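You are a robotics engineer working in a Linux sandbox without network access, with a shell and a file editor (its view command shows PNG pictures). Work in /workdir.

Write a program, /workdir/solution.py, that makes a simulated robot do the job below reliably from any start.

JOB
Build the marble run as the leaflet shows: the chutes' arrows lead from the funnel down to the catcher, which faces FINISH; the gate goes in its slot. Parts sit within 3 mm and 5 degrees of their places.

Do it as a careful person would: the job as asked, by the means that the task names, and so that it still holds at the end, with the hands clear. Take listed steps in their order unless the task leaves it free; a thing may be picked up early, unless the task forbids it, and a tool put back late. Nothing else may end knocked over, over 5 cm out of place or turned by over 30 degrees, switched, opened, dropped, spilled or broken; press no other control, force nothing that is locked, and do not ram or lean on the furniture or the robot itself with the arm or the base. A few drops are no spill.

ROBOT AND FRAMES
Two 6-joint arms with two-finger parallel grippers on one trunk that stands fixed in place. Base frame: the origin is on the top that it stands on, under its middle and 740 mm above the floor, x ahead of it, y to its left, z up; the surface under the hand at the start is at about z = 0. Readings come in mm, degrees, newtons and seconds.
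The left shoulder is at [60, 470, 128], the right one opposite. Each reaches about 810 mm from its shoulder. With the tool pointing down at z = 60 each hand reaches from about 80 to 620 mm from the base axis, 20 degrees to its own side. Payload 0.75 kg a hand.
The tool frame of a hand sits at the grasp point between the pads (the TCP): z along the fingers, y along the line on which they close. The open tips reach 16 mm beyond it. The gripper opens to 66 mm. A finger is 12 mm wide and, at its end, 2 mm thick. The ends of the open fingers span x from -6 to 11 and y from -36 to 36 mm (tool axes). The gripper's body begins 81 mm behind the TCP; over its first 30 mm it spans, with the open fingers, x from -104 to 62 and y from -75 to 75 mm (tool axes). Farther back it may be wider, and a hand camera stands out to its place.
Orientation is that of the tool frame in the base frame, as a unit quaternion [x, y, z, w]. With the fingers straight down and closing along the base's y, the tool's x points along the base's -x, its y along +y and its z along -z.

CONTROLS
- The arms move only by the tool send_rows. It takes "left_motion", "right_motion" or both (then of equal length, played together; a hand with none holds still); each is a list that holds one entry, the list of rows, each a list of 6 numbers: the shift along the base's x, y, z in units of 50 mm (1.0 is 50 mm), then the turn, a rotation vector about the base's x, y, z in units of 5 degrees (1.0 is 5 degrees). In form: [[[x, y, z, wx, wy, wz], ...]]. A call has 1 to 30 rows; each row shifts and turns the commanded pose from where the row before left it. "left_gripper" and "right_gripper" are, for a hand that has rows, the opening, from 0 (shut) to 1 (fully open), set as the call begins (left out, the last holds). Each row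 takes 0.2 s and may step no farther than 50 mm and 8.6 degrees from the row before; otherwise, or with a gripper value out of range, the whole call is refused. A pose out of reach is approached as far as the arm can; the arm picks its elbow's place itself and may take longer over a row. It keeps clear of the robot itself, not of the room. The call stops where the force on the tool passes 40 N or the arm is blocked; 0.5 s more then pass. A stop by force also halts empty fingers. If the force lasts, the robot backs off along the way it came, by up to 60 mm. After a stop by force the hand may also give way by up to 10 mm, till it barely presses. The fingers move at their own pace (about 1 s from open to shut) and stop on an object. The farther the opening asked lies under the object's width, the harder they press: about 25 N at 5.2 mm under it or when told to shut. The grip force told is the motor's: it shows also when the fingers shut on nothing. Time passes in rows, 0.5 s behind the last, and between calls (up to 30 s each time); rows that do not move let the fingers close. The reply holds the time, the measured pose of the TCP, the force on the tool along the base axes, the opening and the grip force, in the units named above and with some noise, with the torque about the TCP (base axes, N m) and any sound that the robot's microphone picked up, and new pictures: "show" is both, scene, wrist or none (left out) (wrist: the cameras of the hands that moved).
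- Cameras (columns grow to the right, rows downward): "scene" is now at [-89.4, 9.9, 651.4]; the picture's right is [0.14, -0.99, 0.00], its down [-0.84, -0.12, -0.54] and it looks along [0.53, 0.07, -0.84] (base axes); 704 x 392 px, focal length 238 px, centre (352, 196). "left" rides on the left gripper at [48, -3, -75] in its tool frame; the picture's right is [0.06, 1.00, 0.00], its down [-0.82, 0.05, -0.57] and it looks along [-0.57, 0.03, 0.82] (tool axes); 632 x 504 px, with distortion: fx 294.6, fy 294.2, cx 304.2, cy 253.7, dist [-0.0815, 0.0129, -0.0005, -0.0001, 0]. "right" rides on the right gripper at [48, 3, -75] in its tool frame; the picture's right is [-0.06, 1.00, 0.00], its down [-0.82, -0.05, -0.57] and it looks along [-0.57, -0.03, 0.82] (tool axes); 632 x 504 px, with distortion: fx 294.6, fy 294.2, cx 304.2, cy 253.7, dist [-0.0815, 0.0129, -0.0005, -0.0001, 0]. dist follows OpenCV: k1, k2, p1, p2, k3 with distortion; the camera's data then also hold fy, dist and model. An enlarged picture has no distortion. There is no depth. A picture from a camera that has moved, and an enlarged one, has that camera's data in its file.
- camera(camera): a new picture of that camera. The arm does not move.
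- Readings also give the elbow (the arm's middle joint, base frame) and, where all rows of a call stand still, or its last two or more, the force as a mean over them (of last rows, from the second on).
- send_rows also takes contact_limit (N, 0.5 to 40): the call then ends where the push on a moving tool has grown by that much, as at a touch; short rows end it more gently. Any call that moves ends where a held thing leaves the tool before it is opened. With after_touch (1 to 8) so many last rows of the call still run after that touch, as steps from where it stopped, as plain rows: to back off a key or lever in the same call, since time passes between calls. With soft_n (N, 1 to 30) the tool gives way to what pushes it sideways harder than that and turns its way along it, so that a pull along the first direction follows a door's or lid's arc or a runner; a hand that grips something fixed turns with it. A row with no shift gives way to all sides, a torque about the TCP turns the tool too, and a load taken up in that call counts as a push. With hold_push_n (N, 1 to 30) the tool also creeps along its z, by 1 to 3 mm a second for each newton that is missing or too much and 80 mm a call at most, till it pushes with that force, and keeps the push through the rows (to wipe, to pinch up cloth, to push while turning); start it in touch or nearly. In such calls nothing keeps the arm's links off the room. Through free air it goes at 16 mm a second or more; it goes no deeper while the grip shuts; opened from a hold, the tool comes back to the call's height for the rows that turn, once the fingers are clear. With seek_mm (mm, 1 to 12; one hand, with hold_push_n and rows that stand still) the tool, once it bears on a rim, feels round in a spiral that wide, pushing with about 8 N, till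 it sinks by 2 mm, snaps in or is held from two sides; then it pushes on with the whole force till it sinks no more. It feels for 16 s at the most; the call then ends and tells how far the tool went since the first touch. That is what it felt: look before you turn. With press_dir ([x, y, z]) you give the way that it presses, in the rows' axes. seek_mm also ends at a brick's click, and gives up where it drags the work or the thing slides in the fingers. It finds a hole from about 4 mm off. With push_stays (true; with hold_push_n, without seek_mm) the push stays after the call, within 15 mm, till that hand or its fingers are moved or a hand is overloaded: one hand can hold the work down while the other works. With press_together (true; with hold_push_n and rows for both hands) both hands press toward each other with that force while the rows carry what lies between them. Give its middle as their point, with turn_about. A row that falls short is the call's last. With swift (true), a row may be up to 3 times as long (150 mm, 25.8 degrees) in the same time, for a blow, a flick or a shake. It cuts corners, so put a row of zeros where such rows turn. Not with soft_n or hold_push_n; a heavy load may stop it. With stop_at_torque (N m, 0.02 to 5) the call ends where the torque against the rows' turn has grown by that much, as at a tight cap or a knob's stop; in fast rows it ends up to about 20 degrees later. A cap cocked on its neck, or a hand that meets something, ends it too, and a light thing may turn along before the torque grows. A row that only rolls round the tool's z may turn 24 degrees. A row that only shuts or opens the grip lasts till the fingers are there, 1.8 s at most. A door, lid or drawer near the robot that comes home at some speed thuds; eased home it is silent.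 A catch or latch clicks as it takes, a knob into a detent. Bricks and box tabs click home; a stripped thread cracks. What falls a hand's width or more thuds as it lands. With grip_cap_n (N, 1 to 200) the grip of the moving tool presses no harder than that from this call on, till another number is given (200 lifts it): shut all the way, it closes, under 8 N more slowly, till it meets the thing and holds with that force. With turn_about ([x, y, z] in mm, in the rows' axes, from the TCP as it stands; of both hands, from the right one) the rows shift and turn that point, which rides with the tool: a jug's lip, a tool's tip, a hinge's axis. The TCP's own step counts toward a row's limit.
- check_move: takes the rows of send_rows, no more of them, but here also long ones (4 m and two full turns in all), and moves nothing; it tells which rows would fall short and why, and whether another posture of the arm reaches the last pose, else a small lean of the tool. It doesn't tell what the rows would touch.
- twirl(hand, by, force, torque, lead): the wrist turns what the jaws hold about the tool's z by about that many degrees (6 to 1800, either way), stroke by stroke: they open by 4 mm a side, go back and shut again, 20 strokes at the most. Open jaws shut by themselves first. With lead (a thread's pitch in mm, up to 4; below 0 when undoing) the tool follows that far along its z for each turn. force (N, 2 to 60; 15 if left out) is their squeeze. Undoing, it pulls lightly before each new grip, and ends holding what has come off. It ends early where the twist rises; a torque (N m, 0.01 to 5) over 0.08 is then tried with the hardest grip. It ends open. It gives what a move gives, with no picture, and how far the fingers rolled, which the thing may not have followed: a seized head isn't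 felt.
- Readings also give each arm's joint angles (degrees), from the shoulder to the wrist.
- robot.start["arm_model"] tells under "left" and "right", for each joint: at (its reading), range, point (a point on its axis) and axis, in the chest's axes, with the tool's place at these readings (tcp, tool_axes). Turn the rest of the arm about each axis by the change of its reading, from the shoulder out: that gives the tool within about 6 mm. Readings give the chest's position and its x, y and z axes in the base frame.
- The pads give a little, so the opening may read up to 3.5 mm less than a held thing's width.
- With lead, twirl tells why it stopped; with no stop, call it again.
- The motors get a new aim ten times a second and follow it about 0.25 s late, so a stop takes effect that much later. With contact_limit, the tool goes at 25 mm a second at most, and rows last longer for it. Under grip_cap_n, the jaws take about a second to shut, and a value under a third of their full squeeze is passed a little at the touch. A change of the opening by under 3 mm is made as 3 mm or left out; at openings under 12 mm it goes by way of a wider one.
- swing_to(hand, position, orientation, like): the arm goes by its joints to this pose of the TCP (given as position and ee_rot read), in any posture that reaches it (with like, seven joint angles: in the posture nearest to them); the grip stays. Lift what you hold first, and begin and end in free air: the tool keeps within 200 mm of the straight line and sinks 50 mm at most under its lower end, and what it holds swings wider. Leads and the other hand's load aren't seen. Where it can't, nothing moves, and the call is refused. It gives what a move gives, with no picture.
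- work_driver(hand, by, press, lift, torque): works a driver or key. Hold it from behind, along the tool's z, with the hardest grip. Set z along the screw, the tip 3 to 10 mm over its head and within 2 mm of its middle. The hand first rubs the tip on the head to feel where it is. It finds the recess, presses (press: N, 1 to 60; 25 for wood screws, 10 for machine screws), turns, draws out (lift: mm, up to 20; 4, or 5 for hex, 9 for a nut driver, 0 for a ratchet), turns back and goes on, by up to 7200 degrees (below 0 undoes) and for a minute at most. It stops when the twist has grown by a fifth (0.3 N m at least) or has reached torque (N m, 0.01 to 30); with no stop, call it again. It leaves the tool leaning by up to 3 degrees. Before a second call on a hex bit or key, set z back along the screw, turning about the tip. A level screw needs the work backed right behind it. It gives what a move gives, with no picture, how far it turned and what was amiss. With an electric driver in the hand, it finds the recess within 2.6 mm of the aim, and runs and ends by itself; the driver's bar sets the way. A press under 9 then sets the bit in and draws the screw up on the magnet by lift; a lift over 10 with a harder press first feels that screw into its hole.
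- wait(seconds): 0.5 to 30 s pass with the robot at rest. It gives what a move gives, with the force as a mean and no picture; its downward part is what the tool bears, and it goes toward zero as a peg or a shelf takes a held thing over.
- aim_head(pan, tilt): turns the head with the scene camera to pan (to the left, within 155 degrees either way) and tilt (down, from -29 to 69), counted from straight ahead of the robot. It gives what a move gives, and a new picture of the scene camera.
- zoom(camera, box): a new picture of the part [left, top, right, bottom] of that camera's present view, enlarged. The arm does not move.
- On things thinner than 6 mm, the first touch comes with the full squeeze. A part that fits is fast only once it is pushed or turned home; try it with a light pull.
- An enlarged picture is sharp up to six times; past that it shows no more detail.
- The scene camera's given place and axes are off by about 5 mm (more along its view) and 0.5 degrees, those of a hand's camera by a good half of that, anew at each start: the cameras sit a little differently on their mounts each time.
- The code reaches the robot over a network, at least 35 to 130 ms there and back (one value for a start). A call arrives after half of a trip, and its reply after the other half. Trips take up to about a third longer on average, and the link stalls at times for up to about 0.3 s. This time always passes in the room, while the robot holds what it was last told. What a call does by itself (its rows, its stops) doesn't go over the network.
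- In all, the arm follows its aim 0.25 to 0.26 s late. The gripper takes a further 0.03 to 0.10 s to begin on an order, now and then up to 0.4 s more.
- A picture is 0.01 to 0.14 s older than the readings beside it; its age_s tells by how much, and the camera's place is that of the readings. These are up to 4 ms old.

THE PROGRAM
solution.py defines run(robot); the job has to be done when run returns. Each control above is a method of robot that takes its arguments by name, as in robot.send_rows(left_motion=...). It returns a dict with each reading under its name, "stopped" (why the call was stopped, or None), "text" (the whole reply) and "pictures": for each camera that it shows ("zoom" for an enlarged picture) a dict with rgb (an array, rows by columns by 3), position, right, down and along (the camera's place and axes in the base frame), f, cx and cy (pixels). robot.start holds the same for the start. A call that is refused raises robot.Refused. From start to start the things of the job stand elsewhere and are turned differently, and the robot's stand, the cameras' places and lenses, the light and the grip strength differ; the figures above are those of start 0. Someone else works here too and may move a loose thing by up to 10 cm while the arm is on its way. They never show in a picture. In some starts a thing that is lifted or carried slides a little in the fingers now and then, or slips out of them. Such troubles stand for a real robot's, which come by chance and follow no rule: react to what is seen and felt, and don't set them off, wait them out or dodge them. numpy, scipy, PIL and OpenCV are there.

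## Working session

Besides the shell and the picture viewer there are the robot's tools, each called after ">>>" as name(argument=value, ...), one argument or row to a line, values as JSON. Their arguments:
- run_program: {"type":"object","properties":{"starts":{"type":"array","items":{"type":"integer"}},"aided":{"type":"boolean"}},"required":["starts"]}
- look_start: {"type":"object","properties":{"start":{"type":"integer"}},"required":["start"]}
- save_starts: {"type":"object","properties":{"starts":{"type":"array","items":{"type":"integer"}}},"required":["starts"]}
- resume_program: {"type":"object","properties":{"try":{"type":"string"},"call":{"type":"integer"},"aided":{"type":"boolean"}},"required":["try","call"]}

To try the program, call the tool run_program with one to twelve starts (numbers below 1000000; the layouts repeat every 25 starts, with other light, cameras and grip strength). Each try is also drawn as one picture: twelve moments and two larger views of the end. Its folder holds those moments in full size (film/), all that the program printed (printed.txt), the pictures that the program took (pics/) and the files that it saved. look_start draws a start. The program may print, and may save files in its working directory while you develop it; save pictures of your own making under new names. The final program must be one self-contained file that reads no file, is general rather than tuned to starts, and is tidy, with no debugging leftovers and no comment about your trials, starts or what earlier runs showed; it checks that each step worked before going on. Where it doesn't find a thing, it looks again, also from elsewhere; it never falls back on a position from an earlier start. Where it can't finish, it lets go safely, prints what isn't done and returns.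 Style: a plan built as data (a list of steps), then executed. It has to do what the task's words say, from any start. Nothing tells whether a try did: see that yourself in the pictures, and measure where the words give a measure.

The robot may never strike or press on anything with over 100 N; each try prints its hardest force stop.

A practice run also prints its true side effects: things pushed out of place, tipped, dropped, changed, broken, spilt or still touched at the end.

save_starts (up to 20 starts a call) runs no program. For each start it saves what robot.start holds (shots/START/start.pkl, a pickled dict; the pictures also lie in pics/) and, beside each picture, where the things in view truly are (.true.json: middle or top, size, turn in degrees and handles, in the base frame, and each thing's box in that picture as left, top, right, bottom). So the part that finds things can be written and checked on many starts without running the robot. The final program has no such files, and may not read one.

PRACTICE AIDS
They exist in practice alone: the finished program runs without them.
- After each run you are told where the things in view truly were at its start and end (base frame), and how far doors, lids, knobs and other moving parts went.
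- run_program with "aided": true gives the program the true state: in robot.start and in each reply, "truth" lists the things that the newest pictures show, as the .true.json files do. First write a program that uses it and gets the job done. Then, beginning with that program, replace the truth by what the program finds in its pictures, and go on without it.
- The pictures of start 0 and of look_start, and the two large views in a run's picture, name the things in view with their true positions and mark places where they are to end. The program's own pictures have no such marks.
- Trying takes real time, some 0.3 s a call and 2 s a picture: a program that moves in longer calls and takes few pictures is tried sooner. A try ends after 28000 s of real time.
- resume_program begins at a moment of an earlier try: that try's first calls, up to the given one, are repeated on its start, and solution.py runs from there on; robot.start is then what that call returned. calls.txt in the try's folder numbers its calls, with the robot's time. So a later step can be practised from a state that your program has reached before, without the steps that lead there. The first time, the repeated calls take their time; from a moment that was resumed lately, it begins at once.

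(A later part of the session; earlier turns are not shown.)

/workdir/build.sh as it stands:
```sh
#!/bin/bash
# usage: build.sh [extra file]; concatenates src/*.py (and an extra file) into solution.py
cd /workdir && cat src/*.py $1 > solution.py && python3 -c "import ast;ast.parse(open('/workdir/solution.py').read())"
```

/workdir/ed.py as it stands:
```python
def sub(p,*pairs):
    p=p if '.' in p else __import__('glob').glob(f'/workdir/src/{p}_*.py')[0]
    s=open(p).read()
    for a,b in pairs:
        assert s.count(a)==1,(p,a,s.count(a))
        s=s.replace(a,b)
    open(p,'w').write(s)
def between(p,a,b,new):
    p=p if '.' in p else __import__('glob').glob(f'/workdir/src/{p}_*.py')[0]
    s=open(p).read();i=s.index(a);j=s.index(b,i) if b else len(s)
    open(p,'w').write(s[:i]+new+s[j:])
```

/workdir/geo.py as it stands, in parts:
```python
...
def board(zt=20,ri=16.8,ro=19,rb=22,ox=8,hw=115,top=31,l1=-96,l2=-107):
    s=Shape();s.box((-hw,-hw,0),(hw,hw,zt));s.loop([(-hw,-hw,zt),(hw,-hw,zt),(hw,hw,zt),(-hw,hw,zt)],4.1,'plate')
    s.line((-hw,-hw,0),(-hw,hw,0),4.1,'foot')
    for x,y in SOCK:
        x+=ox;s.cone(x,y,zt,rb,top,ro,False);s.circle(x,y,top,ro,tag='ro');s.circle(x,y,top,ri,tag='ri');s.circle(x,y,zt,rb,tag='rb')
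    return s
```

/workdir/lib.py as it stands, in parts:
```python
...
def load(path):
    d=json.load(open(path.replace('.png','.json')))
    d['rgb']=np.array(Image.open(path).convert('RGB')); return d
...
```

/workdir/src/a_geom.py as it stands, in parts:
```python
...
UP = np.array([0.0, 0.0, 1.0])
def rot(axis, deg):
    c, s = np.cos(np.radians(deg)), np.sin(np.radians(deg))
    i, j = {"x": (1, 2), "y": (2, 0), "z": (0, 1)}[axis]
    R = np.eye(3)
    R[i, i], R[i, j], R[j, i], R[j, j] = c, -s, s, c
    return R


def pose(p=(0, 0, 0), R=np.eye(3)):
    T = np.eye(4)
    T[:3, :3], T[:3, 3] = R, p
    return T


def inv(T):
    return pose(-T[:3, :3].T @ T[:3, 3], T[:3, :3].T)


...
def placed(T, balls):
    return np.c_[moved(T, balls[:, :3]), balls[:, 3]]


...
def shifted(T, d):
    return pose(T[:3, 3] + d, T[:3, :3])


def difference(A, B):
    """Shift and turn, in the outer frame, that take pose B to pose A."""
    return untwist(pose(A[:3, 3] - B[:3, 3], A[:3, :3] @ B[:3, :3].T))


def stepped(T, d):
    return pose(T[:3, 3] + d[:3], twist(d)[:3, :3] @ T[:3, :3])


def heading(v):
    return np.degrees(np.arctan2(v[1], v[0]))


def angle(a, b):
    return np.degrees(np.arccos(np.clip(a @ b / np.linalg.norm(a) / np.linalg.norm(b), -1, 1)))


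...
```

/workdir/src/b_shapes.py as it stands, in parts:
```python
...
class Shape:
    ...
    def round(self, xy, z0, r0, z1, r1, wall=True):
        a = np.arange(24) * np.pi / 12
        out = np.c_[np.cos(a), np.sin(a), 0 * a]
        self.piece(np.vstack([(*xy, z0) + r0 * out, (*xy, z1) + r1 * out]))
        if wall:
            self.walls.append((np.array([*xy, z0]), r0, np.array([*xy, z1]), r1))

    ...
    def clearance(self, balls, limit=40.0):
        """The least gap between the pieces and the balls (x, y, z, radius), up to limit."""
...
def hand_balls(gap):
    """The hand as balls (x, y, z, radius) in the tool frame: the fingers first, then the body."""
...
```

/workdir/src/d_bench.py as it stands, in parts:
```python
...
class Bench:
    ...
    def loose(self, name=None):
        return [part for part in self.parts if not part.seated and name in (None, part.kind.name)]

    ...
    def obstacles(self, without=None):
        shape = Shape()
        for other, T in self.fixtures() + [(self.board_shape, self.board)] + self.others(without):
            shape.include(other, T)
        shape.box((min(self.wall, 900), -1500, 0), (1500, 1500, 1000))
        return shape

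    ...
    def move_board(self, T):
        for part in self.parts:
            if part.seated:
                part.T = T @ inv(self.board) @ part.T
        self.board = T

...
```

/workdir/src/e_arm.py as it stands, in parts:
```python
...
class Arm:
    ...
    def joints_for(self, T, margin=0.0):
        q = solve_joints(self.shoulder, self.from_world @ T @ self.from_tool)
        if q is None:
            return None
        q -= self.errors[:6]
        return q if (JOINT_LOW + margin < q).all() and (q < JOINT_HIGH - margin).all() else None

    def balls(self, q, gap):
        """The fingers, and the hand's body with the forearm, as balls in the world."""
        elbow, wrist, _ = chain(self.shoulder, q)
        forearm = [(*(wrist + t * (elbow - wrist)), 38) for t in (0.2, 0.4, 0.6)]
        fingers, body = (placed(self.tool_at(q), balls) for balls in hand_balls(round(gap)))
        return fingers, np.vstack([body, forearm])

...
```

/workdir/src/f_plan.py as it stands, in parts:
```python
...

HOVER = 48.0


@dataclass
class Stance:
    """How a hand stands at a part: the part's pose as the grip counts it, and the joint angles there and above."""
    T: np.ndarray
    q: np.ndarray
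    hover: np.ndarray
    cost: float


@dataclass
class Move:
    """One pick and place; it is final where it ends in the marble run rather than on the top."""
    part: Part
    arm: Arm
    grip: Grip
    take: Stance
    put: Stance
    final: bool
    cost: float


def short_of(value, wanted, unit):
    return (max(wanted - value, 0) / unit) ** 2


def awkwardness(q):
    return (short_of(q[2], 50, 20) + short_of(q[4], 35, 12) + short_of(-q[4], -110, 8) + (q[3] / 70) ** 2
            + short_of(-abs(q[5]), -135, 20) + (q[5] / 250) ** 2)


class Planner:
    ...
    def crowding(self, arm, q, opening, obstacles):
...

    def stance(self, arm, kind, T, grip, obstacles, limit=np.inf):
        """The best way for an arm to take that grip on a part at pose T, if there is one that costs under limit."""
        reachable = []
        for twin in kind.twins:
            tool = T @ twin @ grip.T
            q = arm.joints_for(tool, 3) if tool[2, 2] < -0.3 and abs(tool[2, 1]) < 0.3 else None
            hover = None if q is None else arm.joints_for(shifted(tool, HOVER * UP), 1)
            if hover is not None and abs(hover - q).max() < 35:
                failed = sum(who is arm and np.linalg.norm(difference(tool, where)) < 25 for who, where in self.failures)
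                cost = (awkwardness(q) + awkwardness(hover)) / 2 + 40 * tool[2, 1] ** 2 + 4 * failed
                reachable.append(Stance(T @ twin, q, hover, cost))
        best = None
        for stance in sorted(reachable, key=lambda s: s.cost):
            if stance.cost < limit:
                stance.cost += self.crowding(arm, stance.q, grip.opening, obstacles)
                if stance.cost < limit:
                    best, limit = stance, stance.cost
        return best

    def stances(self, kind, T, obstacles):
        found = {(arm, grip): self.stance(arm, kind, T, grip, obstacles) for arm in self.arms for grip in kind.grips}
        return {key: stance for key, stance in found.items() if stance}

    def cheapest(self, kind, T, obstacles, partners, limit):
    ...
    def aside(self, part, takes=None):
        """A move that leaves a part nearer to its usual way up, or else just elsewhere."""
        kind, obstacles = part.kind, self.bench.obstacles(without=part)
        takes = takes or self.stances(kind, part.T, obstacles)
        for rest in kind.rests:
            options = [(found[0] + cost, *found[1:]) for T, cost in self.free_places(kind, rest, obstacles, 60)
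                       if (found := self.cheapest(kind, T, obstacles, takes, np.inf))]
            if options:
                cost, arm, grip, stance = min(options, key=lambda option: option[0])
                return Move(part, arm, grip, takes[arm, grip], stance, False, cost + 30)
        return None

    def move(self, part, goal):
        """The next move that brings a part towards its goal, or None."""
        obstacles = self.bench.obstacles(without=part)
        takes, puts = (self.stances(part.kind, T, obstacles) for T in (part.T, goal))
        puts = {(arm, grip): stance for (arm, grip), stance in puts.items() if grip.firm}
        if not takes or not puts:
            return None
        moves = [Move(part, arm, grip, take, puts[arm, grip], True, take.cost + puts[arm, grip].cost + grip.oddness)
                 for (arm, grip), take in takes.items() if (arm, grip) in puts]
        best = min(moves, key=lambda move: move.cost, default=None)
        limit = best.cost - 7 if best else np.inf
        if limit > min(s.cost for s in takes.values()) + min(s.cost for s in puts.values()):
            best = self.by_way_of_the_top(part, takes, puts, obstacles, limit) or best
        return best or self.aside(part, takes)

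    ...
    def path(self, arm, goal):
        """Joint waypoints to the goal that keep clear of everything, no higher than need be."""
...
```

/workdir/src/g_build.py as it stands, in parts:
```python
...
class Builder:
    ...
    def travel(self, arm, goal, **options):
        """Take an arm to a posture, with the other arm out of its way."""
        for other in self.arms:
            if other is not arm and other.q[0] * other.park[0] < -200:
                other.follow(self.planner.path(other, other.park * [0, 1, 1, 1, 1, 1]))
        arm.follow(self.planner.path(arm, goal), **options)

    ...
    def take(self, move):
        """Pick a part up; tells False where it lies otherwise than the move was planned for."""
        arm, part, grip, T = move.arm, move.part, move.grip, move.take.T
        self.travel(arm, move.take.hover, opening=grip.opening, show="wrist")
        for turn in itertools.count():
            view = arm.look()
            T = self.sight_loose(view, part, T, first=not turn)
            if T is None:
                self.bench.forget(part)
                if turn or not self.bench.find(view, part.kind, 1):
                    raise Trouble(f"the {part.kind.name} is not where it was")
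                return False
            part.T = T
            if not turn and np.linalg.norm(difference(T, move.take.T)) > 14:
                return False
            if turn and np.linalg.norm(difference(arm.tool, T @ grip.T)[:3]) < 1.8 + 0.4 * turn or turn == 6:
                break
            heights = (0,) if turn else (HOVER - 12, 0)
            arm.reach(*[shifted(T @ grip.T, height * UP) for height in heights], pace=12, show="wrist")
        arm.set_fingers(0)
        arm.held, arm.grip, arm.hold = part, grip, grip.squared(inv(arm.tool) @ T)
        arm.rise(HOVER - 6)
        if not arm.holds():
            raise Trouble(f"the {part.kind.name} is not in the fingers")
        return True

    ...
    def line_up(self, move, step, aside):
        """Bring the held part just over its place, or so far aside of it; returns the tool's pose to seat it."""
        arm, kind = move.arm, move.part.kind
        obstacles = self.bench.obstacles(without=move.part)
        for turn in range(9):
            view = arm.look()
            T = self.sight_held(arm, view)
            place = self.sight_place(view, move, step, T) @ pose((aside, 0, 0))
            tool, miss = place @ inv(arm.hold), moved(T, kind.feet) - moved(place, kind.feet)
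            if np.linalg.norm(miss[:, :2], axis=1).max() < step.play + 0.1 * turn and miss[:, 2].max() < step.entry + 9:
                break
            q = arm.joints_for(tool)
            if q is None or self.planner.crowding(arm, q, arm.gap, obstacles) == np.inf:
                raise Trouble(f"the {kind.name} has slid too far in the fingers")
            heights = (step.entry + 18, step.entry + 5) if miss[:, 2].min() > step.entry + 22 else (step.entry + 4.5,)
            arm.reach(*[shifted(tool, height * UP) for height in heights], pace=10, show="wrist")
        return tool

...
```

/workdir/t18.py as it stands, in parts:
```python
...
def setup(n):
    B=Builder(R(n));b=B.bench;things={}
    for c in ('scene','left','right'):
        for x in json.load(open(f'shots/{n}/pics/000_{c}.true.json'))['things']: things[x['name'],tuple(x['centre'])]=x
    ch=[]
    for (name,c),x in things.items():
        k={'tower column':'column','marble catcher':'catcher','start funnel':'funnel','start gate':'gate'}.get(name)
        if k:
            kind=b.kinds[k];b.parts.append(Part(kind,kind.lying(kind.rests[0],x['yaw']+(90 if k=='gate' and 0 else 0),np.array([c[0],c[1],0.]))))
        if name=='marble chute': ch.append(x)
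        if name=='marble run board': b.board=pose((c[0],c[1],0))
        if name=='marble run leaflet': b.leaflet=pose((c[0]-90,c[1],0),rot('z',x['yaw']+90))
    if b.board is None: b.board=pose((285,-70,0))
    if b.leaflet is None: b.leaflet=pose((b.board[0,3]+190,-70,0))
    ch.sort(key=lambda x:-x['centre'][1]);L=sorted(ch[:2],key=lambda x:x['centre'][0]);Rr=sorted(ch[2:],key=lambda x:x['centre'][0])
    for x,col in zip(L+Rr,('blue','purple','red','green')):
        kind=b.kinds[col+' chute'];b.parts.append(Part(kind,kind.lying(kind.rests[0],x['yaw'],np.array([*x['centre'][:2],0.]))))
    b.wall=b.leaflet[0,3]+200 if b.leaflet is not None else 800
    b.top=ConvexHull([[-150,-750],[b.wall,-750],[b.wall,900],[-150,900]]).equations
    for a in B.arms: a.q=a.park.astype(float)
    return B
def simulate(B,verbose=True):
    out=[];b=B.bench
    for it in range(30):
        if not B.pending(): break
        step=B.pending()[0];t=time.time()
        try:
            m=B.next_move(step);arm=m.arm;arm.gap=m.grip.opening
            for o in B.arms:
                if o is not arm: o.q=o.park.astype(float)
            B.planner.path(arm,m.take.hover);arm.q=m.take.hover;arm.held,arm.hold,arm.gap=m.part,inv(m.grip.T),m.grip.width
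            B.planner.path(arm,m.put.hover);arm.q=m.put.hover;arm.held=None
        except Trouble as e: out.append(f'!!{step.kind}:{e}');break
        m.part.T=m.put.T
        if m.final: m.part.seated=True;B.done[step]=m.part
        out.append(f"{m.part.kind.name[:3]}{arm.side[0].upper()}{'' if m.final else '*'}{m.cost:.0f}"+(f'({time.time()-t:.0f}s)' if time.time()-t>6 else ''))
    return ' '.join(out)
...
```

```bash
cd /workdir; ./build.sh devlog.py; python3 -c "
import json
for c in ('scene',):
    for x in json.load(open(f'shots/4/pics/000_{c}.true.json'))['things']: print(x['name'],x['centre'],x['size'],x['yaw'],x.get('tilt'))
"; ls runs/008_start4/pics | head -30; (time python3 t18.py 4 0 1) 2>&1
```

```text
tower column [419.0, -474.0, 20.0] [38.0, 38.0, 40.0] -111.0 0
tower column [277.0, -245.0, 20.0] [38.0, 38.0, 40.0] 168.0 0
tower column [206.0, -332.0, 20.0] [38.0, 38.0, 40.0] 6.0 0
tower column [242.0, 394.0, 20.0] [38.0, 38.0, 40.0] -43.0 0
tower column [144.0, -11.0, 20.0] [38.0, 38.0, 40.0] 75.0 0
marble chute [349.0, 166.0, 20.0] [168.0, 38.0, 40.0] -90.0 0
marble chute [196.0, -477.0, 20.0] [168.0, 38.0, 40.0] 94.0 0
marble chute [533.0, 278.0, 20.0] [168.0, 38.0, 40.0] 53.0 0
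marble chute [401.0, -331.0, 20.0] [168.0, 38.0, 40.0] 76.0 0
marble catcher [198.0, 211.0, 20.0] [72.0, 38.0, 40.0] -11.0 0
start funnel [405.0, 370.0, 16.0] [57.0, 57.0, 32.0] -77.0 0
start gate [638.0, -347.0, 7.0] [14.0, 21.0, 33.0] 91.0 90
marble run board [335.0, -70.0, 16.0] [230.0, 230.0, 31.0] -90.0 0
marble run leaflet [573.0, -64.0, 133.0] [420.0, 193.0, 265.0] -91.0 0
gate rest [355.0, -495.0, 8.0] [44.0, 44.0, 15.0] -90.0 0
000_left.json
000_left.png
000_right.json
000_right.png
000_scene.json
000_scene.png
007_scene.json
007_scene.png
{'funnel': 17, 'catcher': 55, 'column': 18, 'gate': 50, 'blue chute': 18, 'red chute': 18, 'purple chute': 18, 'green chute': 22}
4 {} catL0 colR1 colR1 bluL1 colR2 redR10 colL2 purL1 colR2 greR1 !!gate:there is no gate within reach
0 {} catL0 colR1 colR2 bluL0 colR2 redR1 colL2 purL0 colL2 greR*7 greL0 gatR*9 gatL2 funL1
1 {} catR0 colR1 colR1 bluL3 colR2 redR0 colR2 purR0 colR2 greR0 gatR*9 gatR2 funR2

real	0m31.642s
user	0m31.725s
sys	0m0.060s
```

>>> look_start(
  start=4,
)

```text
clock: 0.0
left_position: [290.1, 13.2, 215.3]
left_ee_rot: [0.001, 1.0, 0.007, -0.003]
left_contact_force: [0.6, -1.1, 0.6]
left_wrist_torque: [0.02, -0.03, 0.04]
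left_finger_gap: 65.9
left_grip_force: 0.1
left_joint angles: [63.3, 36.3, 0.0, 38.1, 0.1, 106.5, 63.2]
left_elbow: [162.1, 268.2, 335.1]
right_position: [283.9, -212.2, 314.7]
right_ee_rot: [-0.001, 1.0, -0.004, -0.004]
right_contact_force: [0.7, -0.8, -0.7]
right_wrist_torque: [-0.02, -0.01, 0.0]
right_finger_gap: 65.9
right_grip_force: 0.0
right_joint angles: [49.1, -0.6, 0.0, 74.0, 0.0, 107.3, 48.9]
right_elbow: [97.0, -426.9, 428.9]
chest position: [0.1, -0.3, 127.9]
chest axes: [[1.0, 0.0, 0.0], [0.0, 1.0, 0.0], [0.0, 0.0, 1.0]]
head pan, tilt: [-0.6, 50.0]
pictures: runs/015_start4/pics/000_scene.png, runs/015_start4/pics/000_right.png, runs/015_start4/pics/000_left.png
```

View /workdir/runs/015_start4/pics/000_scene.png

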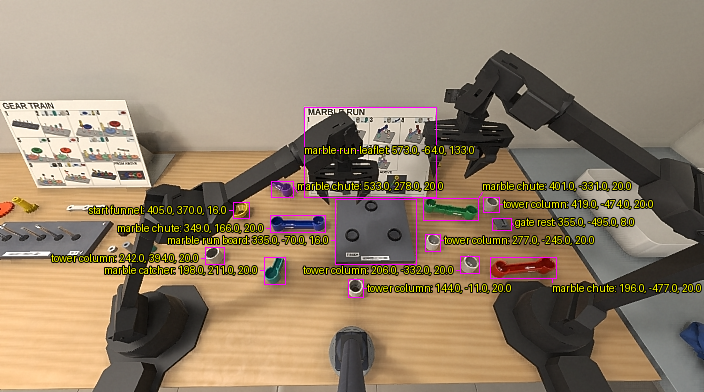

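```bash
cd /workdir; cat > t19.py <<'E'
from t18 import *
B=setup(4);b=B.bench
g=b.loose('gate')[0];print(g.T, b.leaflet, b.wall)
ob=b.obstacles(without=g)
arm=B.arms[1]
for skew in (0,-15,15,-25,25,-35,35):
  res=[]
  for gi,grip in enumerate(g.kind.grips):
    for twin in g.kind.twins:
        T=g.T@twin
        S=pose(g.middle,rot('z',skew))@pose(-g.middle)
        tool=S@T@grip.T
        if not(tool[2,2]<-0.3 and abs(tool[2,1])<0.3): continue
        q=arm.joints_for(tool,3);h=arm.joints_for(shifted(tool,HOVER*UP),1)
        if q is None or h is None: continue
        f,body=arm.balls(q,grip.opening)
        res.append((round(min(ob.clearance(body,25),2*(body[:,2]-body[:,3]).min()),1),round(ob.clearance(f,12),1),round(f[:,2].min(),1),grip.width,grip.firm,round(angle(-tool[:3,2],UP)),round(heading(tool[:3,2])),round(awkwardness(q),1)))
  print(skew,sorted(res,reverse=True)[:4])
E
python3 t19.py; ls runs/009_start4/pics | head -30
```

```text
[[  -0.     -1.     -0.02  638.29]
 [   0.     -0.02    1.   -363.35]
 [  -1.      0.      0.      6.7 ]
 [   0.      0.      0.      1.  ]] [[  1.     0.02   0.   483.  ]
 [ -0.02   1.     0.   -64.  ]
 [  0.     0.     1.     0.  ]
 [  0.     0.     0.     1.  ]] 683.0
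0 [(np.float64(-6.3), 12, np.float64(1.2), 33, False, 30, 1, np.float64(1.7)), (np.float64(-6.5), np.float64(12.0), np.float64(0.7), 33, False, 30, 1, np.float64(0.1)), (np.float64(-7.3), np.float64(11.3), np.float64(1.9), 33, False, 15, 1, np.float64(2.9)), (np.float64(-10.8), 12, np.float64(0.0), 33, False, 60, 1, np.float64(6.3))]
-15 [(np.float64(-16.7), np.float64(-0.1), np.float64(1.5), 21, False, 45, 76, np.float64(0.6)), (np.float64(-17.1), np.float64(1.6), np.float64(1.9), 33, False, 15, -14, np.float64(0.8)), (np.float64(-17.9), np.float64(-0.6), np.float64(0.8), 21, False, 45, 76, np.float64(0.7)), (np.float64(-20.1), np.float64(2.2), np.float64(2.9), 33, False, 0, 58, np.float64(2.0))]
15 [(np.float64(2.8), 12, np.float64(0.7), 33, False, 30, 16, np.float64(0.1)), (np.float64(-32.9), np.float64(10.8), np.float64(1.6), 33, False, 15, 16, np.float64(0.0)), (np.float64(-35.3), np.float64(-5.9), np.float64(2.6), 21, False, 15, -74, np.float64(1.0)), (np.float64(-52.0), np.float64(-3.9), np.float64(2.2), 21, True, 20, -74, np.float64(1.0))]
-25 [(np.float64(-3.4), np.float64(6.9), np.float64(1.5), 21, False, 45, 66, np.float64(0.7)), (np.float64(-5.5), np.float64(6.1), np.float64(0.8), 21, False, 45, 66, np.float64(0.7)), (np.float64(-17.3), np.float64(-5.8), np.float64(2.9), 33, False, 0, 48, np.float64(1.3)), (np.float64(-21.8), np.float64(-3.7), np.float64(1.9), 33, False, 15, -24, np.float64(0.3))]
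25 [(25, 12, np.float64(0.1), 33, False, 45, 26, np.float64(3.5)), (np.float64(18.6), 12, np.float64(1.2), 33, False, 30, 26, np.float64(1.2)), (np.float64(5.9), np.float64(11.6), np.float64(1.9), 33, False, 15, 26, np.float64(2.3)), (np.float64(3.8), 12, np.float64(0.7), 33, False, 30, 26, np.float64(0.1))]
-35 [(np.float64(7.9), 12, np.float64(0.8), 21, False, 45, 56, np.float64(0.8)), (np.float64(5.5), 12, np.float64(1.5), 21, False, 45, 56, np.float64(0.8)), (np.float64(-17.9), np.float64(-12.3), np.float64(2.9), 33, False, 0, 38, np.float64(1.1)), (np.float64(-19.1), np.float64(-8.6), np.float64(2.8), 21, False, 15, 56, np.float64(0.3))]
35 [(25, 12, np.float64(1.2), 33, False, 30, 36, np.float64(0.4)), (25, 12, np.float64(0.1), 33, False, 45, 36, np.float64(1.6)), (np.float64(5.1), 12, np.float64(0.7), 33, False, 30, 36, np.float64(0.1)), (np.float64(4.4), np.float64(3.7), np.float64(1.9), 33, False, 15, 36, np.float64(1.0))]
000_left.json
000_left.png
000_right.json
000_right.png
000_scene.json
000_scene.png
007_scene.json
007_scene.png
009_left.json
009_left.png
011_left.json
011_left.png
012_left.json
012_left.png
014_left.json
014_left.png
015_left.json
015_left.png
017_left.json
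017_left.png
018_left.json
018_left.png
020_left.json
020_left.png
021_left.json
021_left.png
023_left.json
023_left.png
024_left.json
024_left.png
```

```bash
cd /workdir; for r in 012_start28 013_start53 014_start50 014_start51; do grep -m1 survey runs/$r/log.txt | cut -c1-150; done; python3 -c "
import json
for n in range(25):
    t={x['name']:x for x in json.load(open(f'shots/{n}/pics/000_scene.true.json'))['things']}
    print(n,[(k,t[k]['centre'][:2],t[k]['yaw']) for k in ('marble run board','marble run leaflet','start gate') if k in t])
"; cat runs/014_start51/printed.txt; ls runs/014_start51; grep -v "  fit " runs/014_start51/log.txt | grep -E "TROUBLE|STOP|SLID|NOT|REPLAN|end|MOVE|LOW" | cut -c1-170
```

```text
[ 20   16s] survey 37s board [238.7 -73.8   0.1] leaflet [441.7 -50.8   1.3] wall 644 | funnel(149,277,16) catcher(265,300,18) column(324,-256,20) col
[ 22   18s] survey 18s board [343.5  31.6  -0.2] leaflet [511.8  -6.3   1. ] wall 749 done 0 missing {} | funnel(227,483,16) catcher(284,315,19) colum
[ 21   13s] survey 22s board [ 284.4 -176.7   -0.3] leaflet [ 493.  -190.7   -0.4] wall 687 done 0 missing {} | funnel(258,181,15) catcher(169,8,19) c
0 [('marble run board', [335.0, 30.0], -90.0), ('marble run leaflet', [592.0, -6.0], -89.0), ('start gate', [471.0, -371.0], 110.0)]
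1 [('marble run board', [285.0, -170.0], -90.0), ('marble run leaflet', [582.0, -182.0], -90.0), ('start gate', [231.0, -437.0], -143.0)]
2 [('marble run board', [335.0, 30.0], -90.0), ('marble run leaflet', [622.0, 30.0], -87.0), ('start gate', [295.0, -126.0], 25.0)]
3 [('marble run board', [235.0, -70.0], -90.0), ('marble run leaflet', [527.0, -45.0], -89.0), ('start gate', [20.0, -207.0], -167.0)]
4 [('marble run board', [335.0, -70.0], -90.0), ('marble run leaflet', [573.0, -64.0], -91.0), ('start gate', [638.0, -347.0], 91.0)]
5 [('marble run board', [335.0, -70.0], -90.0), ('marble run leaflet', [631.0, -121.0], -90.0), ('start gate', [168.0, -242.0], 167.0)]
6 [('marble run board', [335.0, 30.0], -90.0), ('marble run leaflet', [587.0, 168.0], -86.0), ('start gate', [503.0, -193.0], 178.0)]
7 [('start gate', [247.0, -422.0], -27.0)]
8 [('marble run board', [335.0, 30.0], -90.0), ('marble run leaflet', [624.0, 14.0], -88.0), ('start gate', [148.0, -296.0], -69.0)]
9 [('marble run board', [335.0, 30.0], -90.0), ('marble run leaflet', [629.0, 30.0], -90.0), ('start gate', [289.0, -140.0], -171.0)]
10 [('marble run board', [335.0, 30.0], -90.0), ('marble run leaflet', [582.0, 40.0], -92.0), ('start gate', [78.0, -104.0], 112.0)]
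11 [('marble run board', [335.0, -70.0], -90.0), ('marble run leaflet', [601.0, -115.0], -95.0), ('start gate', [301.0, -280.0], -171.0)]
12 [('marble run board', [335.0, -70.0], -90.0), ('marble run leaflet', [616.0, -81.0], -93.0), ('start gate', [593.0, -441.0], -71.0)]
13 [('marble run board', [185.0, -20.0], -90.0), ('marble run leaflet', [454.0, -74.0], -82.0), ('start gate', [261.0, -225.0], -15.0)]
14 [('marble run board', [285.0, 80.0], -90.0), ('start gate', [379.0, -375.0], 31.0)]
15 [('start gate', [276.0, -272.0], -173.0)]
16 [('marble run board', [285.0, -70.0], -90.0), ('marble run leaflet', [567.0, -80.0], -94.0), ('start gate', [166.0, -307.0], -121.0)]
17 [('marble run board', [335.0, -20.0], -90.0), ('marble run leaflet', [628.0, -36.0], -91.0), ('start gate', [385.0, -171.0], 120.0)]
18 [('marble run board', [335.0, 30.0], -90.0), ('marble run leaflet', [632.0, 34.0], -90.0), ('start gate', [256.0, -413.0], -60.0)]
19 [('marble run board', [335.0, 30.0], -90.0), ('marble run leaflet', [629.0, 30.0], -90.0), ('start gate', [495.0, -120.0], 54.0)]
20 [('marble run board', [285.0, -20.0], -90.0), ('marble run leaflet', [555.0, -64.0], -92.0), ('start gate', [235.0, -386.0], 71.0)]
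21 [('marble run board', [335.0, -70.0], -90.0), ('marble run leaflet', [629.0, -70.0], -90.0), ('start gate', [181.0, -234.0], -111.0)]
22 [('marble run board', [335.0, -120.0], -90.0), ('marble run leaflet', [629.0, -120.0], -90.0), ('start gate', [222.0, -442.0], 33.0)]
23 [('marble run board', [335.0, 30.0], -90.0), ('marble run leaflet', [629.0, 30.0], -90.0), ('start gate', [229.0, -300.0], 8.0)]
24 [('marble run board', [335.0, 30.0], -90.0), ('marble run leaflet', [629.0, 30.0], -90.0), ('start gate', [425.0, -278.0], 88.0)]
Trouble: the column has slid too far in the fingers
Trouble: the gate sits askew in the fingers
Trouble: the gate is not where it was
Trouble: the gate is not where it was
The marble run is built.
calls.txt
film
film.png
log.pkl
log.txt
pics
printed.txt
solution.py
[ 40  118s] MOVE catcher(169,8,19) -> A0 right cost 0.9 (0.0,0.9) lean 0,0 plan 0s
[ 49  142s]   SLID [ 0.1  0.3  0.1  1.   0.1 -6.3] gap 36.8
[ 52  148s]   SLID [-0.2 -0.2  0.  -0.3  0.6  7.3] gap 36.8
[ 54  152s] MOVE column(165,-381,20) -> B0 right cost 0.9 (0.0,0.8) lean 10,10 plan 1s
[ 66  179s] MOVE column(474,-572,20) -> C0 right cost 0.8 (0.0,0.8) lean 0,0 plan 0s
[ 78  206s] MOVE blue(361,166,18) -> CA1 left cost 3.0 (0.4,1.6) lean 30,30 plan 0s
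[ 91  246s] MOVE column(399,-551,20) -> B1 right cost 1.5 (0.0,1.4) lean 10,10 plan 0s
[106  282s] MOVE red(306,-440,20) -> BC2 right cost 0.1 (0.1,0.0) lean 0,0 plan 0s
[111  297s]   SLID [ 1.5  0.  -5.4 -0.  -2.9 -0.1] gap 20.9
[119  310s] MOVE column(441,-92,20) -> A2 right cost 1.6 (0.0,1.6) lean 0,0 plan 1s
[128  330s]   TROUBLE the column has slid too far in the fingers
[155  358s] MOVE column(49,-283,20) -> A2 right cost 1.5 (0.0,1.4) lean 10,10 plan 0s
[165  399s] MOVE purple(379,4,20) -> AB3 right cost 0.4 (0.3,0.0) lean 10,10 plan 0s
[171  422s]   SLID [ 1.4  0.  -7.6  0.1 -4.4 -0.1] gap 20.9
[181  439s] MOVE column(105,-207,20) -> C3 right cost 1.5 (0.0,1.4) lean 10,10 plan 0s
[192  467s] MOVE green(385,-401,19) -> CA4 right cost 0.2 (0.1,0.2) lean 0,0 plan 0s
[204  496s] MOVE gate(229,-444,6 t90) -> STAGE [235.8  16.3] t90 right cost 8.8 (0.0,0.2) lean 0,0 plan 1s
[216  529s] MOVE gate(223,25,8 t90) -> CA4 right cost 1.6 (0.5,1.1) lean 35,55 plan 0s
[223  549s]     LOW sight gate 0.49 n 99 
[223  549s]   TROUBLE the gate sits askew in the fingers
[250  577s] MOVE gate(96,195,7 t90) -> CA4 right cost 1.4 (0.1,1.3) lean 35,55 plan 0s
[253  596s]     LOW sight gate 0.44 n 118 
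[253  596s]   TROUBLE the gate is not where it was
[278  643s] MOVE gate(98,195,6 t90) -> CA4 right cost 6.3 (4.9,1.3) lean 35,55 plan 0s
[283  661s]     LOW sight gate 0.42 n 103 
[283  661s]   TROUBLE the gate is not where it was
[309  709s] MOVE gate(98,195,6 t90) -> STAGE [112.   83.5] t90 left cost 9.0 (0.3,0.0) lean 0,0 plan 1s
[319  731s] MOVE gate(127,77,6 t90) -> CA4 right cost 1.7 (0.4,1.3) lean 35,55 plan 0s
[334  771s] MOVE funnel(257,181,16) -> C5 right cost 1.8 (0.0,0.0) lean 40,40 plan 0s
[367  813s] end; real 859 cpu 114 picture calls 242 422 other calls 327grep: runs/012_start28/log.txt: No such file or directory
```

```bash
cd /workdir; cp -r src bak/src_2; cat > /tmp/e.py <<'E'
import sys; sys.path.insert(0,'/workdir')
from ed import *
sub('f',
('''HOVER = 48.0


@dataclass
class Stance:
    """How a hand stands at a part: the part's pose as the grip counts it, and the joint angles there and above."""
    T: np.ndarray
    q: np.ndarray
    hover: np.ndarray
    cost: float
''','''HOVER = 48.0


@dataclass(frozen=True)
class Skew:
    """How far a hand that is short of room stands aside of a grip, and turned; closing, the fingers square the part."""
    aside: float = 0.0
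    turn: float = 0.0

    def tool(self, T, grip):
        square = T @ grip.T
        return stepped(square, np.r_[self.aside * square[:3, 1], 0, 0, self.turn])

    def opening(self, grip):
        return min(grip.opening + 2 * abs(self.aside) + 0.3 * abs(self.turn), 66)


SQUARE = Skew()
SKEWS = [Skew(aside, turn) for aside in (0, 10, -10) for turn in (0, 10, -10, 20, -20)]


@dataclass
class Stance:
    """How a hand stands at a part: the part's pose as the grip counts it, and the joint angles there and above."""
    T: np.ndarray
    q: np.ndarray
    hover: np.ndarray
    cost: float
    skew: Skew = SQUARE
'''),
('''obstacles, limit=np.inf):
        """The best way for an arm to take that grip on a part at pose T, if there is one that costs under limit."""
        reachable = []
        for twin in kind.twins:
            tool = T @ twin @ grip.T
''','''obstacles, limit=np.inf, skews=(SQUARE,)):
        """The best way for an arm to take that grip on a part at pose T, if there is one that costs under limit."""
        reachable = []
        for twin, skew in itertools.product(kind.twins, skews):
            tool = skew.tool(T @ twin, grip)
'''),
('''                reachable.append(Stance(T @ twin, q, hover, cost))
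''','''                if skew != SQUARE:
                    fingers = placed(inv(T @ twin) @ tool, hand_balls(round(skew.opening(grip)))[0])
                    cost += 3 + (skew.turn / 10) ** 2 if kind.shape.clearance(fingers) > 3 else np.inf
                reachable.append(Stance(T @ twin, q, hover, cost, skew))
'''),
('self.crowding(arm, stance.q, grip.opening, obstacles)','self.crowding(arm, stance.q, stance.skew.opening(grip), obstacles)'),
('''    def stances(self, kind, T, obstacles):
        found = {(arm, grip): self.stance(arm, kind, T, grip, obstacles) for arm in self.arms for grip in kind.grips}
        return {key: stance for key, stance in found.items() if stance}
''','''    def stances(self, kind, T, obstacles, skews=(SQUARE,)):
        found = {(arm, grip): self.stance(arm, kind, T, grip, obstacles, skews=skews)
                 for arm in self.arms for grip in kind.grips}
        return {key: stance for key, stance in found.items() if stance}

    def takes(self, part, obstacles):
        """The ways to pick a part up; skewed ones too, where the square ones are all poor."""
        found = self.stances(part.kind, part.T, obstacles)
        if all(stance.cost > 10 for stance in found.values()):
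            found = self.stances(part.kind, part.T, obstacles, SKEWS)
        return found
'''),
('takes = takes or self.stances(kind, part.T, obstacles)','takes = takes or self.takes(part, obstacles)'),
('''        takes, puts = (self.stances(part.kind, T, obstacles) for T in (part.T, goal))
''','''        takes, puts = self.takes(part, obstacles), self.stances(part.kind, goal, obstacles)
'''))
sub('g',
('''        arm, part, grip, T = move.arm, move.part, move.grip, move.take.T
        self.travel(arm, move.take.hover, opening=grip.opening, show="wrist")
''','''        arm, part, grip, T, skew = move.arm, move.part, move.grip, move.take.T, move.take.skew
        self.travel(arm, move.take.hover, opening=skew.opening(grip), show="wrist")
'''),
('''            part.T = T
            if not turn and''','''            part.T, tool = T, skew.tool(T, grip)
            if not turn and'''),
('difference(arm.tool, T @ grip.T)[:3]','difference(arm.tool, tool)[:3]'),
('shifted(T @ grip.T, height * UP)','shifted(tool, height * UP)'))
sub('t18.py',("b.wall=b.leaflet[0,3]+200 if b.leaflet is not None else 800","b.wall=b.board[0,3]+405"),("c[0]-90","c[0]-89"),
("f'({time.time()-t:.0f}s)' if time.time()-t>6 else '')","f'({time.time()-t:.0f}s)' if time.time()-t>6 else '')+('' if m.take.skew==SQUARE else str(m.take.skew))"))
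E
python3 /tmp/e.py; (python3 t18.py 4 12 13 & python3 t18.py 3 14 18; wait)
```

```text
{'funnel': 17, 'catcher': 55, 'column': 18, 'gate': 50, 'blue chute': 18, 'red chute': 18, 'purple chute': 18, 'green chute': 22}
3 {} catL0 colR1 colL1 bluL0 colR2 redR0 colL2 purL0 colR2 greR0 gatR2 funL2
{'funnel': 17, 'catcher': 55, 'column': 18, 'gate': 50, 'blue chute': 18, 'red chute': 18, 'purple chute': 18, 'green chute': 22}
4 {} catL0 colR1 colR1 bluL1 colR2 redR10 colL2 purL1 colR2 greR1 gatR*11 gatL2 funL3
14 {} catL0 colR1 colR2 bluL0 colR2 redR1 colL2 purL1 colL2 greR*7 greL0 gatR*9 gatL2 funL0
12 {} catL0 colR1 colR1 bluL1 colR2 redR0 colL2 purL1 colR4 greR1 gatR3 funL3
18 {} catL0 colR1 colL2 bluL0 colR2 redR0 colL2 purL0 colL2 greR*7 greL0 gatR*9 gatL2 funL1
13 {} catL*8 catL0 colR1 colR4 bluL0 colR2 redR0 colL2 purL0 colL2 greR0 gatR3 funL1
```

```bash
cd /workdir; ./build.sh devlog.py
```

```text
(no output)
```

>>> run_program(
  starts=[104,107,113,118],
)

```text
start 104: the program ran to its end; ended at 674 s after 257 calls; force stops 1, the hardest at 49 N; side effects: run gate is still touched; picture: runs/016_start104/film.png
truly, at the start (base frame, mm): tower column middle [419.0, -474.0, 20.0], turned -111.0 degrees; tower column middle [277.0, -245.0, 20.0], turned 168.0 degrees; tower column middle [206.0, -332.0, 20.0], turned 6.0 degrees; tower column middle [242.0, 394.0, 20.0], turned -43.0 degrees; tower column middle [144.0, -11.0, 20.0], turned 75.0 degrees; marble chute middle [349.0, 166.0, 20.0], turned -90.0 degrees; marble chute middle [196.0, -477.0, 20.0], turned 94.0 degrees; marble chute middle [533.0, 278.0, 20.0], turned 53.0 degrees; marble chute middle [401.0, -331.0, 20.0], turned 76.0 degrees; marble catcher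 middle [198.0, 211.0, 20.0], turned -11.0 degrees; start funnel middle [405.0, 370.0, 16.0], turned -77.0 degrees; start gate middle [638.0, -347.0, 7.0], turned 91.0 degrees; marble run board middle [335.0, -70.0, 16.0], turned -90.0 degrees; marble run leaflet middle [573.0, -64.0, 133.0], turned -91.0 degrees; gate rest middle [355.0, -495.0, 8.0], turned -90.0 degrees
truly, at the end (base frame, mm): tower column middle [305.0, -134.0, 75.0], turned -67.0 degrees; tower column middle [305.0, -135.0, 43.0], turned 170.0 degrees; tower column middle [418.0, -70.0, 43.0], turned 6.0 degrees; tower column middle [305.0, -5.0, 107.0], turned -87.0 degrees; tower column middle [418.0, -69.0, 139.0], turned 48.0 degrees; marble chute middle [362.0, -38.0, 75.0], turned 150.0 degrees; marble chute middle [362.0, -102.0, 107.0], turned 30.0 degrees; marble chute middle [305.0, -69.0, 139.0], turned -90.0 degrees; marble chute middle [362.0, -37.0, 171.0], turned 150.0 degrees; marble catcher middle [288.0, -5.0, 43.0], turned 180.0 degrees; start funnel middle [405.0, 370.0, 16.0], turned -77.0 degrees; start gate middle [144.0, -224.0, 271.0], turned 39.0 degrees; thumb nut middle [305.0, 535.0, 7.0], turned -90.0 degrees; crank handle middle [385.0, 525.0, 13.0], turned -90.0 degrees; medium spacer middle [275.0, 600.0, 12.0], turned -90.0 degrees; short spacer middle [335.0, 600.0, 6.0], turned -90.0 degrees
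Trouble: the right arm was stopped: right hand out of reach, approached as far as the arm can
Trouble: the right arm was stopped: right hand out of reach, approached as far as the arm can
Trouble: the right arm was stopped: stopped in row 8 (right hand): the force on the tool passed its limit at 49 N (the readings are from after the stop); the commanded pose is now the measured one
Trouble: there is no room to set the gate down
Trouble: there is no room to set the gate down
Trouble: there is no room to set the gate down
Trouble: there is no room to set the gate down
Trouble: there is no room to set the gate down
Trouble: there is no room to set the gate down
Trouble: there is no room to set the gate down
Trouble: there is no room to set the gate down
Trouble: there is no room to set the gate down
Trouble: there is no room to set the gate down
Trouble: there is no room to set the gate down
Not done: gate on C to A, storey 4
Not done: funnel on C, storey 5

start 107: the program ran to its end; ended at 722 s after 291 calls; force stops 0; side effects: none; picture: runs/016_start107/film.png
truly, at the start (base frame, mm): tower column middle [188.0, -333.0, 20.0], turned 131.0 degrees; tower column middle [124.0, -583.0, 20.0], turned -169.0 degrees; tower column middle [344.0, -523.0, 20.0], turned -14.0 degrees; tower column middle [543.0, 107.0, 20.0], turned -78.0 degrees; tower column middle [429.0, 228.0, 20.0], turned -168.0 degrees; marble chute middle [179.0, 189.0, 20.0], turned -122.0 degrees; marble chute middle [377.0, -377.0, 20.0], turned 161.0 degrees; marble chute middle [356.0, 119.0, 20.0], turned -153.0 degrees; marble chute middle [487.0, -541.0, 20.0], turned 70.0 degrees; marble catcher middle [106.0, -41.0, 20.0], turned -42.0 degrees; start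 funnel middle [437.0, 5.0, 16.0], turned 31.0 degrees; start gate middle [247.0, -422.0, 7.0], turned -27.0 degrees; crank handle middle [385.0, 425.0, 13.0], turned -90.0 degrees; output pointer middle [415.0, 493.0, 5.0], turned -90.0 degrees; short spacer middle [335.0, 500.0, 6.0], turned -90.0 degrees; thumb nut middle [305.0, 435.0, 7.0], turned -90.0 degrees
truly, at the end (base frame, mm): tower column middle [306.0, -236.0, 43.0], turned 129.0 degrees; tower column middle [419.0, -171.0, 139.0], turned -124.0 degrees; tower column middle [306.0, -236.0, 75.0], turned 45.0 degrees; tower column middle [419.0, -171.0, 43.0], turned -35.0 degrees; tower column middle [306.0, -106.0, 107.0], turned 147.0 degrees; marble chute middle [363.0, -139.0, 75.0], turned 150.0 degrees; marble chute middle [363.0, -204.0, 107.0], turned 30.0 degrees; marble chute middle [306.0, -171.0, 139.0], turned -90.0 degrees; marble chute middle [363.0, -139.0, 171.0], turned 150.0 degrees; marble catcher middle [289.0, -106.0, 43.0], turned 180.0 degrees; start funnel middle [419.0, -171.0, 199.0], turned 105.0 degrees; start gate middle [362.0, -139.0, 181.0], turned 150.0 degrees; short spacer middle [275.0, 620.0, 6.0], turned -90.0 degrees; long spacer middle [275.0, 560.0, 17.0], turned -90.0 degrees; thumb nut middle [335.0, 620.0, 7.0], turned -90.0 degrees; medium spacer middle [275.0, 500.0, 12.0], turned -90.0 degrees
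Trouble: the marble run is not as it was
Trouble: the marble run is not as it was
The marble run is built.

start 113: the program ran to its end; ended at 537 s after 264 calls; force stops 0; side effects: none; picture: runs/016_start113/film.png
truly, at the start (base frame, mm): tower column middle [87.0, -183.0, 20.0], turned -88.0 degrees; tower column middle [-41.0, -388.0, 20.0], turned 157.0 degrees; tower column middle [88.0, -258.0, 20.0], turned -126.0 degrees; tower column middle [371.0, 233.0, 20.0], turned -140.0 degrees; tower column middle [-89.0, 160.0, 20.0], turned 108.0 degrees; marble chute middle [118.0, 220.0, 20.0], turned -113.0 degrees; marble chute middle [187.0, -296.0, 20.0], turned 94.0 degrees; marble chute middle [280.0, 205.0, 20.0], turned -88.0 degrees; marble chute middle [340.0, -377.0, 20.0], turned -31.0 degrees; marble catcher middle [136.0, 349.0, 20.0], turned -174.0 degrees; start funnel middle [310.0, 444.0, 16.0], turned -31.0 degrees; start gate middle [261.0, -225.0, 7.0], turned -15.0 degrees; gate rest middle [205.0, -445.0, 8.0], turned -90.0 degrees; marble run leaflet middle [454.0, -74.0, 133.0], turned -82.0 degrees; marble run board middle [185.0, -20.0, 16.0], turned -90.0 degrees; crank handle middle [235.0, 575.0, 13.0], turned -90.0 degrees
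truly, at the end (base frame, mm): tower column middle [87.0, -183.0, 20.0], turned -88.0 degrees; tower column middle [-41.0, -388.0, 20.0], turned 157.0 degrees; tower column middle [88.0, -258.0, 20.0], turned -126.0 degrees; tower column middle [371.0, 233.0, 20.0], turned -140.0 degrees; tower column middle [-89.0, 160.0, 20.0], turned 108.0 degrees; marble chute middle [118.0, 220.0, 20.0], turned -113.0 degrees; marble chute middle [187.0, -296.0, 20.0], turned 94.0 degrees; marble chute middle [280.0, 205.0, 20.0], turned -88.0 degrees; marble chute middle [340.0, -377.0, 20.0], turned -31.0 degrees; marble catcher middle [136.0, 349.0, 20.0], turned -174.0 degrees; start funnel middle [310.0, 444.0, 16.0], turned -31.0 degrees; start gate middle [261.0, -225.0, 7.0], turned -15.0 degrees; long spacer middle [125.0, 710.0, 17.0], turned -90.0 degrees; medium spacer middle [125.0, 650.0, 12.0], turned -90.0 degrees; medium spacer middle [185.0, 710.0, 12.0], turned -90.0 degrees; short spacer middle [185.0, 650.0, 6.0], turned -90.0 degrees
Trouble: the left arm was stopped: left hand out of reach, approached as far as the arm can
Trouble: the left arm was stopped: left hand out of reach, approached as far as the arm can
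Trouble: the left arm was stopped: left hand out of reach, approached as far as the arm can
Trouble: the left arm was stopped: left hand out of reach, approached as far as the arm can
Trouble: the left arm was stopped: left hand out of reach, approached as far as the arm can
Trouble: the left arm was stopped: left hand out of reach, approached as far as the arm can
Trouble: the left arm was stopped: left hand out of reach, approached as far as the arm can
Trouble: the left arm was stopped: left hand out of reach, approached as far as the arm can
Trouble: the left arm was stopped: left hand out of reach, approached as far as the arm can
Trouble: the left arm was stopped: left hand out of reach, approached as far as the arm can
Trouble: the left arm was stopped: left hand out of reach, approached as far as the arm can
Not done: catcher on A, storey 0
Not done: column on B, storey 0
Not done: column on C, storey 0
Not done: blue chute on C to A, storey 1
Not done: column on B, storey 1
Not done: red chute on B to C, storey 2
Not done: column on A, storey 2
Not done: purple chute on A to B, storey 3
Not done: column on C, storey 3
Not done: green chute on C to A, storey 4
Not done: gate on C to A, storey 4
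Not done: funnel on C, storey 5

start 118: the program ran to its end; ended at 701 s after 272 calls; force stops 0; side effects: none; picture: runs/016_start118/film.png
truly, at the start (base frame, mm): tower column middle [485.0, 2.0, 20.0], turned -94.0 degrees; tower column middle [134.0, -286.0, 20.0], turned -83.0 degrees; tower column middle [490.0, -56.0, 20.0], turned 87.0 degrees; tower column middle [155.0, 197.0, 20.0], turned -76.0 degrees; tower column middle [381.0, 220.0, 20.0], turned 82.0 degrees; marble chute middle [247.0, 301.0, 20.0], turned -86.0 degrees; marble chute middle [533.0, -293.0, 20.0], turned -74.0 degrees; marble chute middle [456.0, 319.0, 20.0], turned 79.0 degrees; marble chute middle [377.0, -200.0, 20.0], turned 125.0 degrees; marble catcher middle [347.0, 424.0, 20.0], turned -79.0 degrees; start funnel middle [477.0, 473.0, 16.0], turned -91.0 degrees; start gate middle [257.0, -412.0, 7.0], turned -60.0 degrees; marble run board middle [335.0, 30.0, 16.0], turned -90.0 degrees; marble run leaflet middle [632.0, 34.0, 133.0], turned -90.0 degrees
truly, at the end (base frame, mm): tower column middle [419.0, 29.0, 139.0], turned -125.0 degrees; tower column middle [305.0, -35.0, 43.0], turned -98.0 degrees; tower column middle [305.0, -35.0, 75.0], turned 103.0 degrees; tower column middle [306.0, 95.0, 107.0], turned -61.0 degrees; tower column middle [418.0, 30.0, 43.0], turned 66.0 degrees; marble chute middle [362.0, 62.0, 75.0], turned 150.0 degrees; marble chute middle [362.0, -3.0, 107.0], turned 30.0 degrees; marble chute middle [306.0, 29.0, 139.0], turned -90.0 degrees; marble chute middle [362.0, 62.0, 171.0], turned 150.0 degrees; marble catcher middle [289.0, 95.0, 43.0], turned 180.0 degrees; start funnel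 middle [418.0, 29.0, 199.0], turned -137.0 degrees; start gate middle [353.0, 68.0, 184.0], turned -5.0 degrees; medium spacer middle [275.0, 700.0, 12.0], turned -90.0 degrees; long spacer middle [275.0, 760.0, 17.0], turned -90.0 degrees; thumb nut middle [305.0, 635.0, 7.0], turned -90.0 degrees; short spacer middle [335.0, 700.0, 6.0], turned -90.0 degrees
The marble run is built.
```

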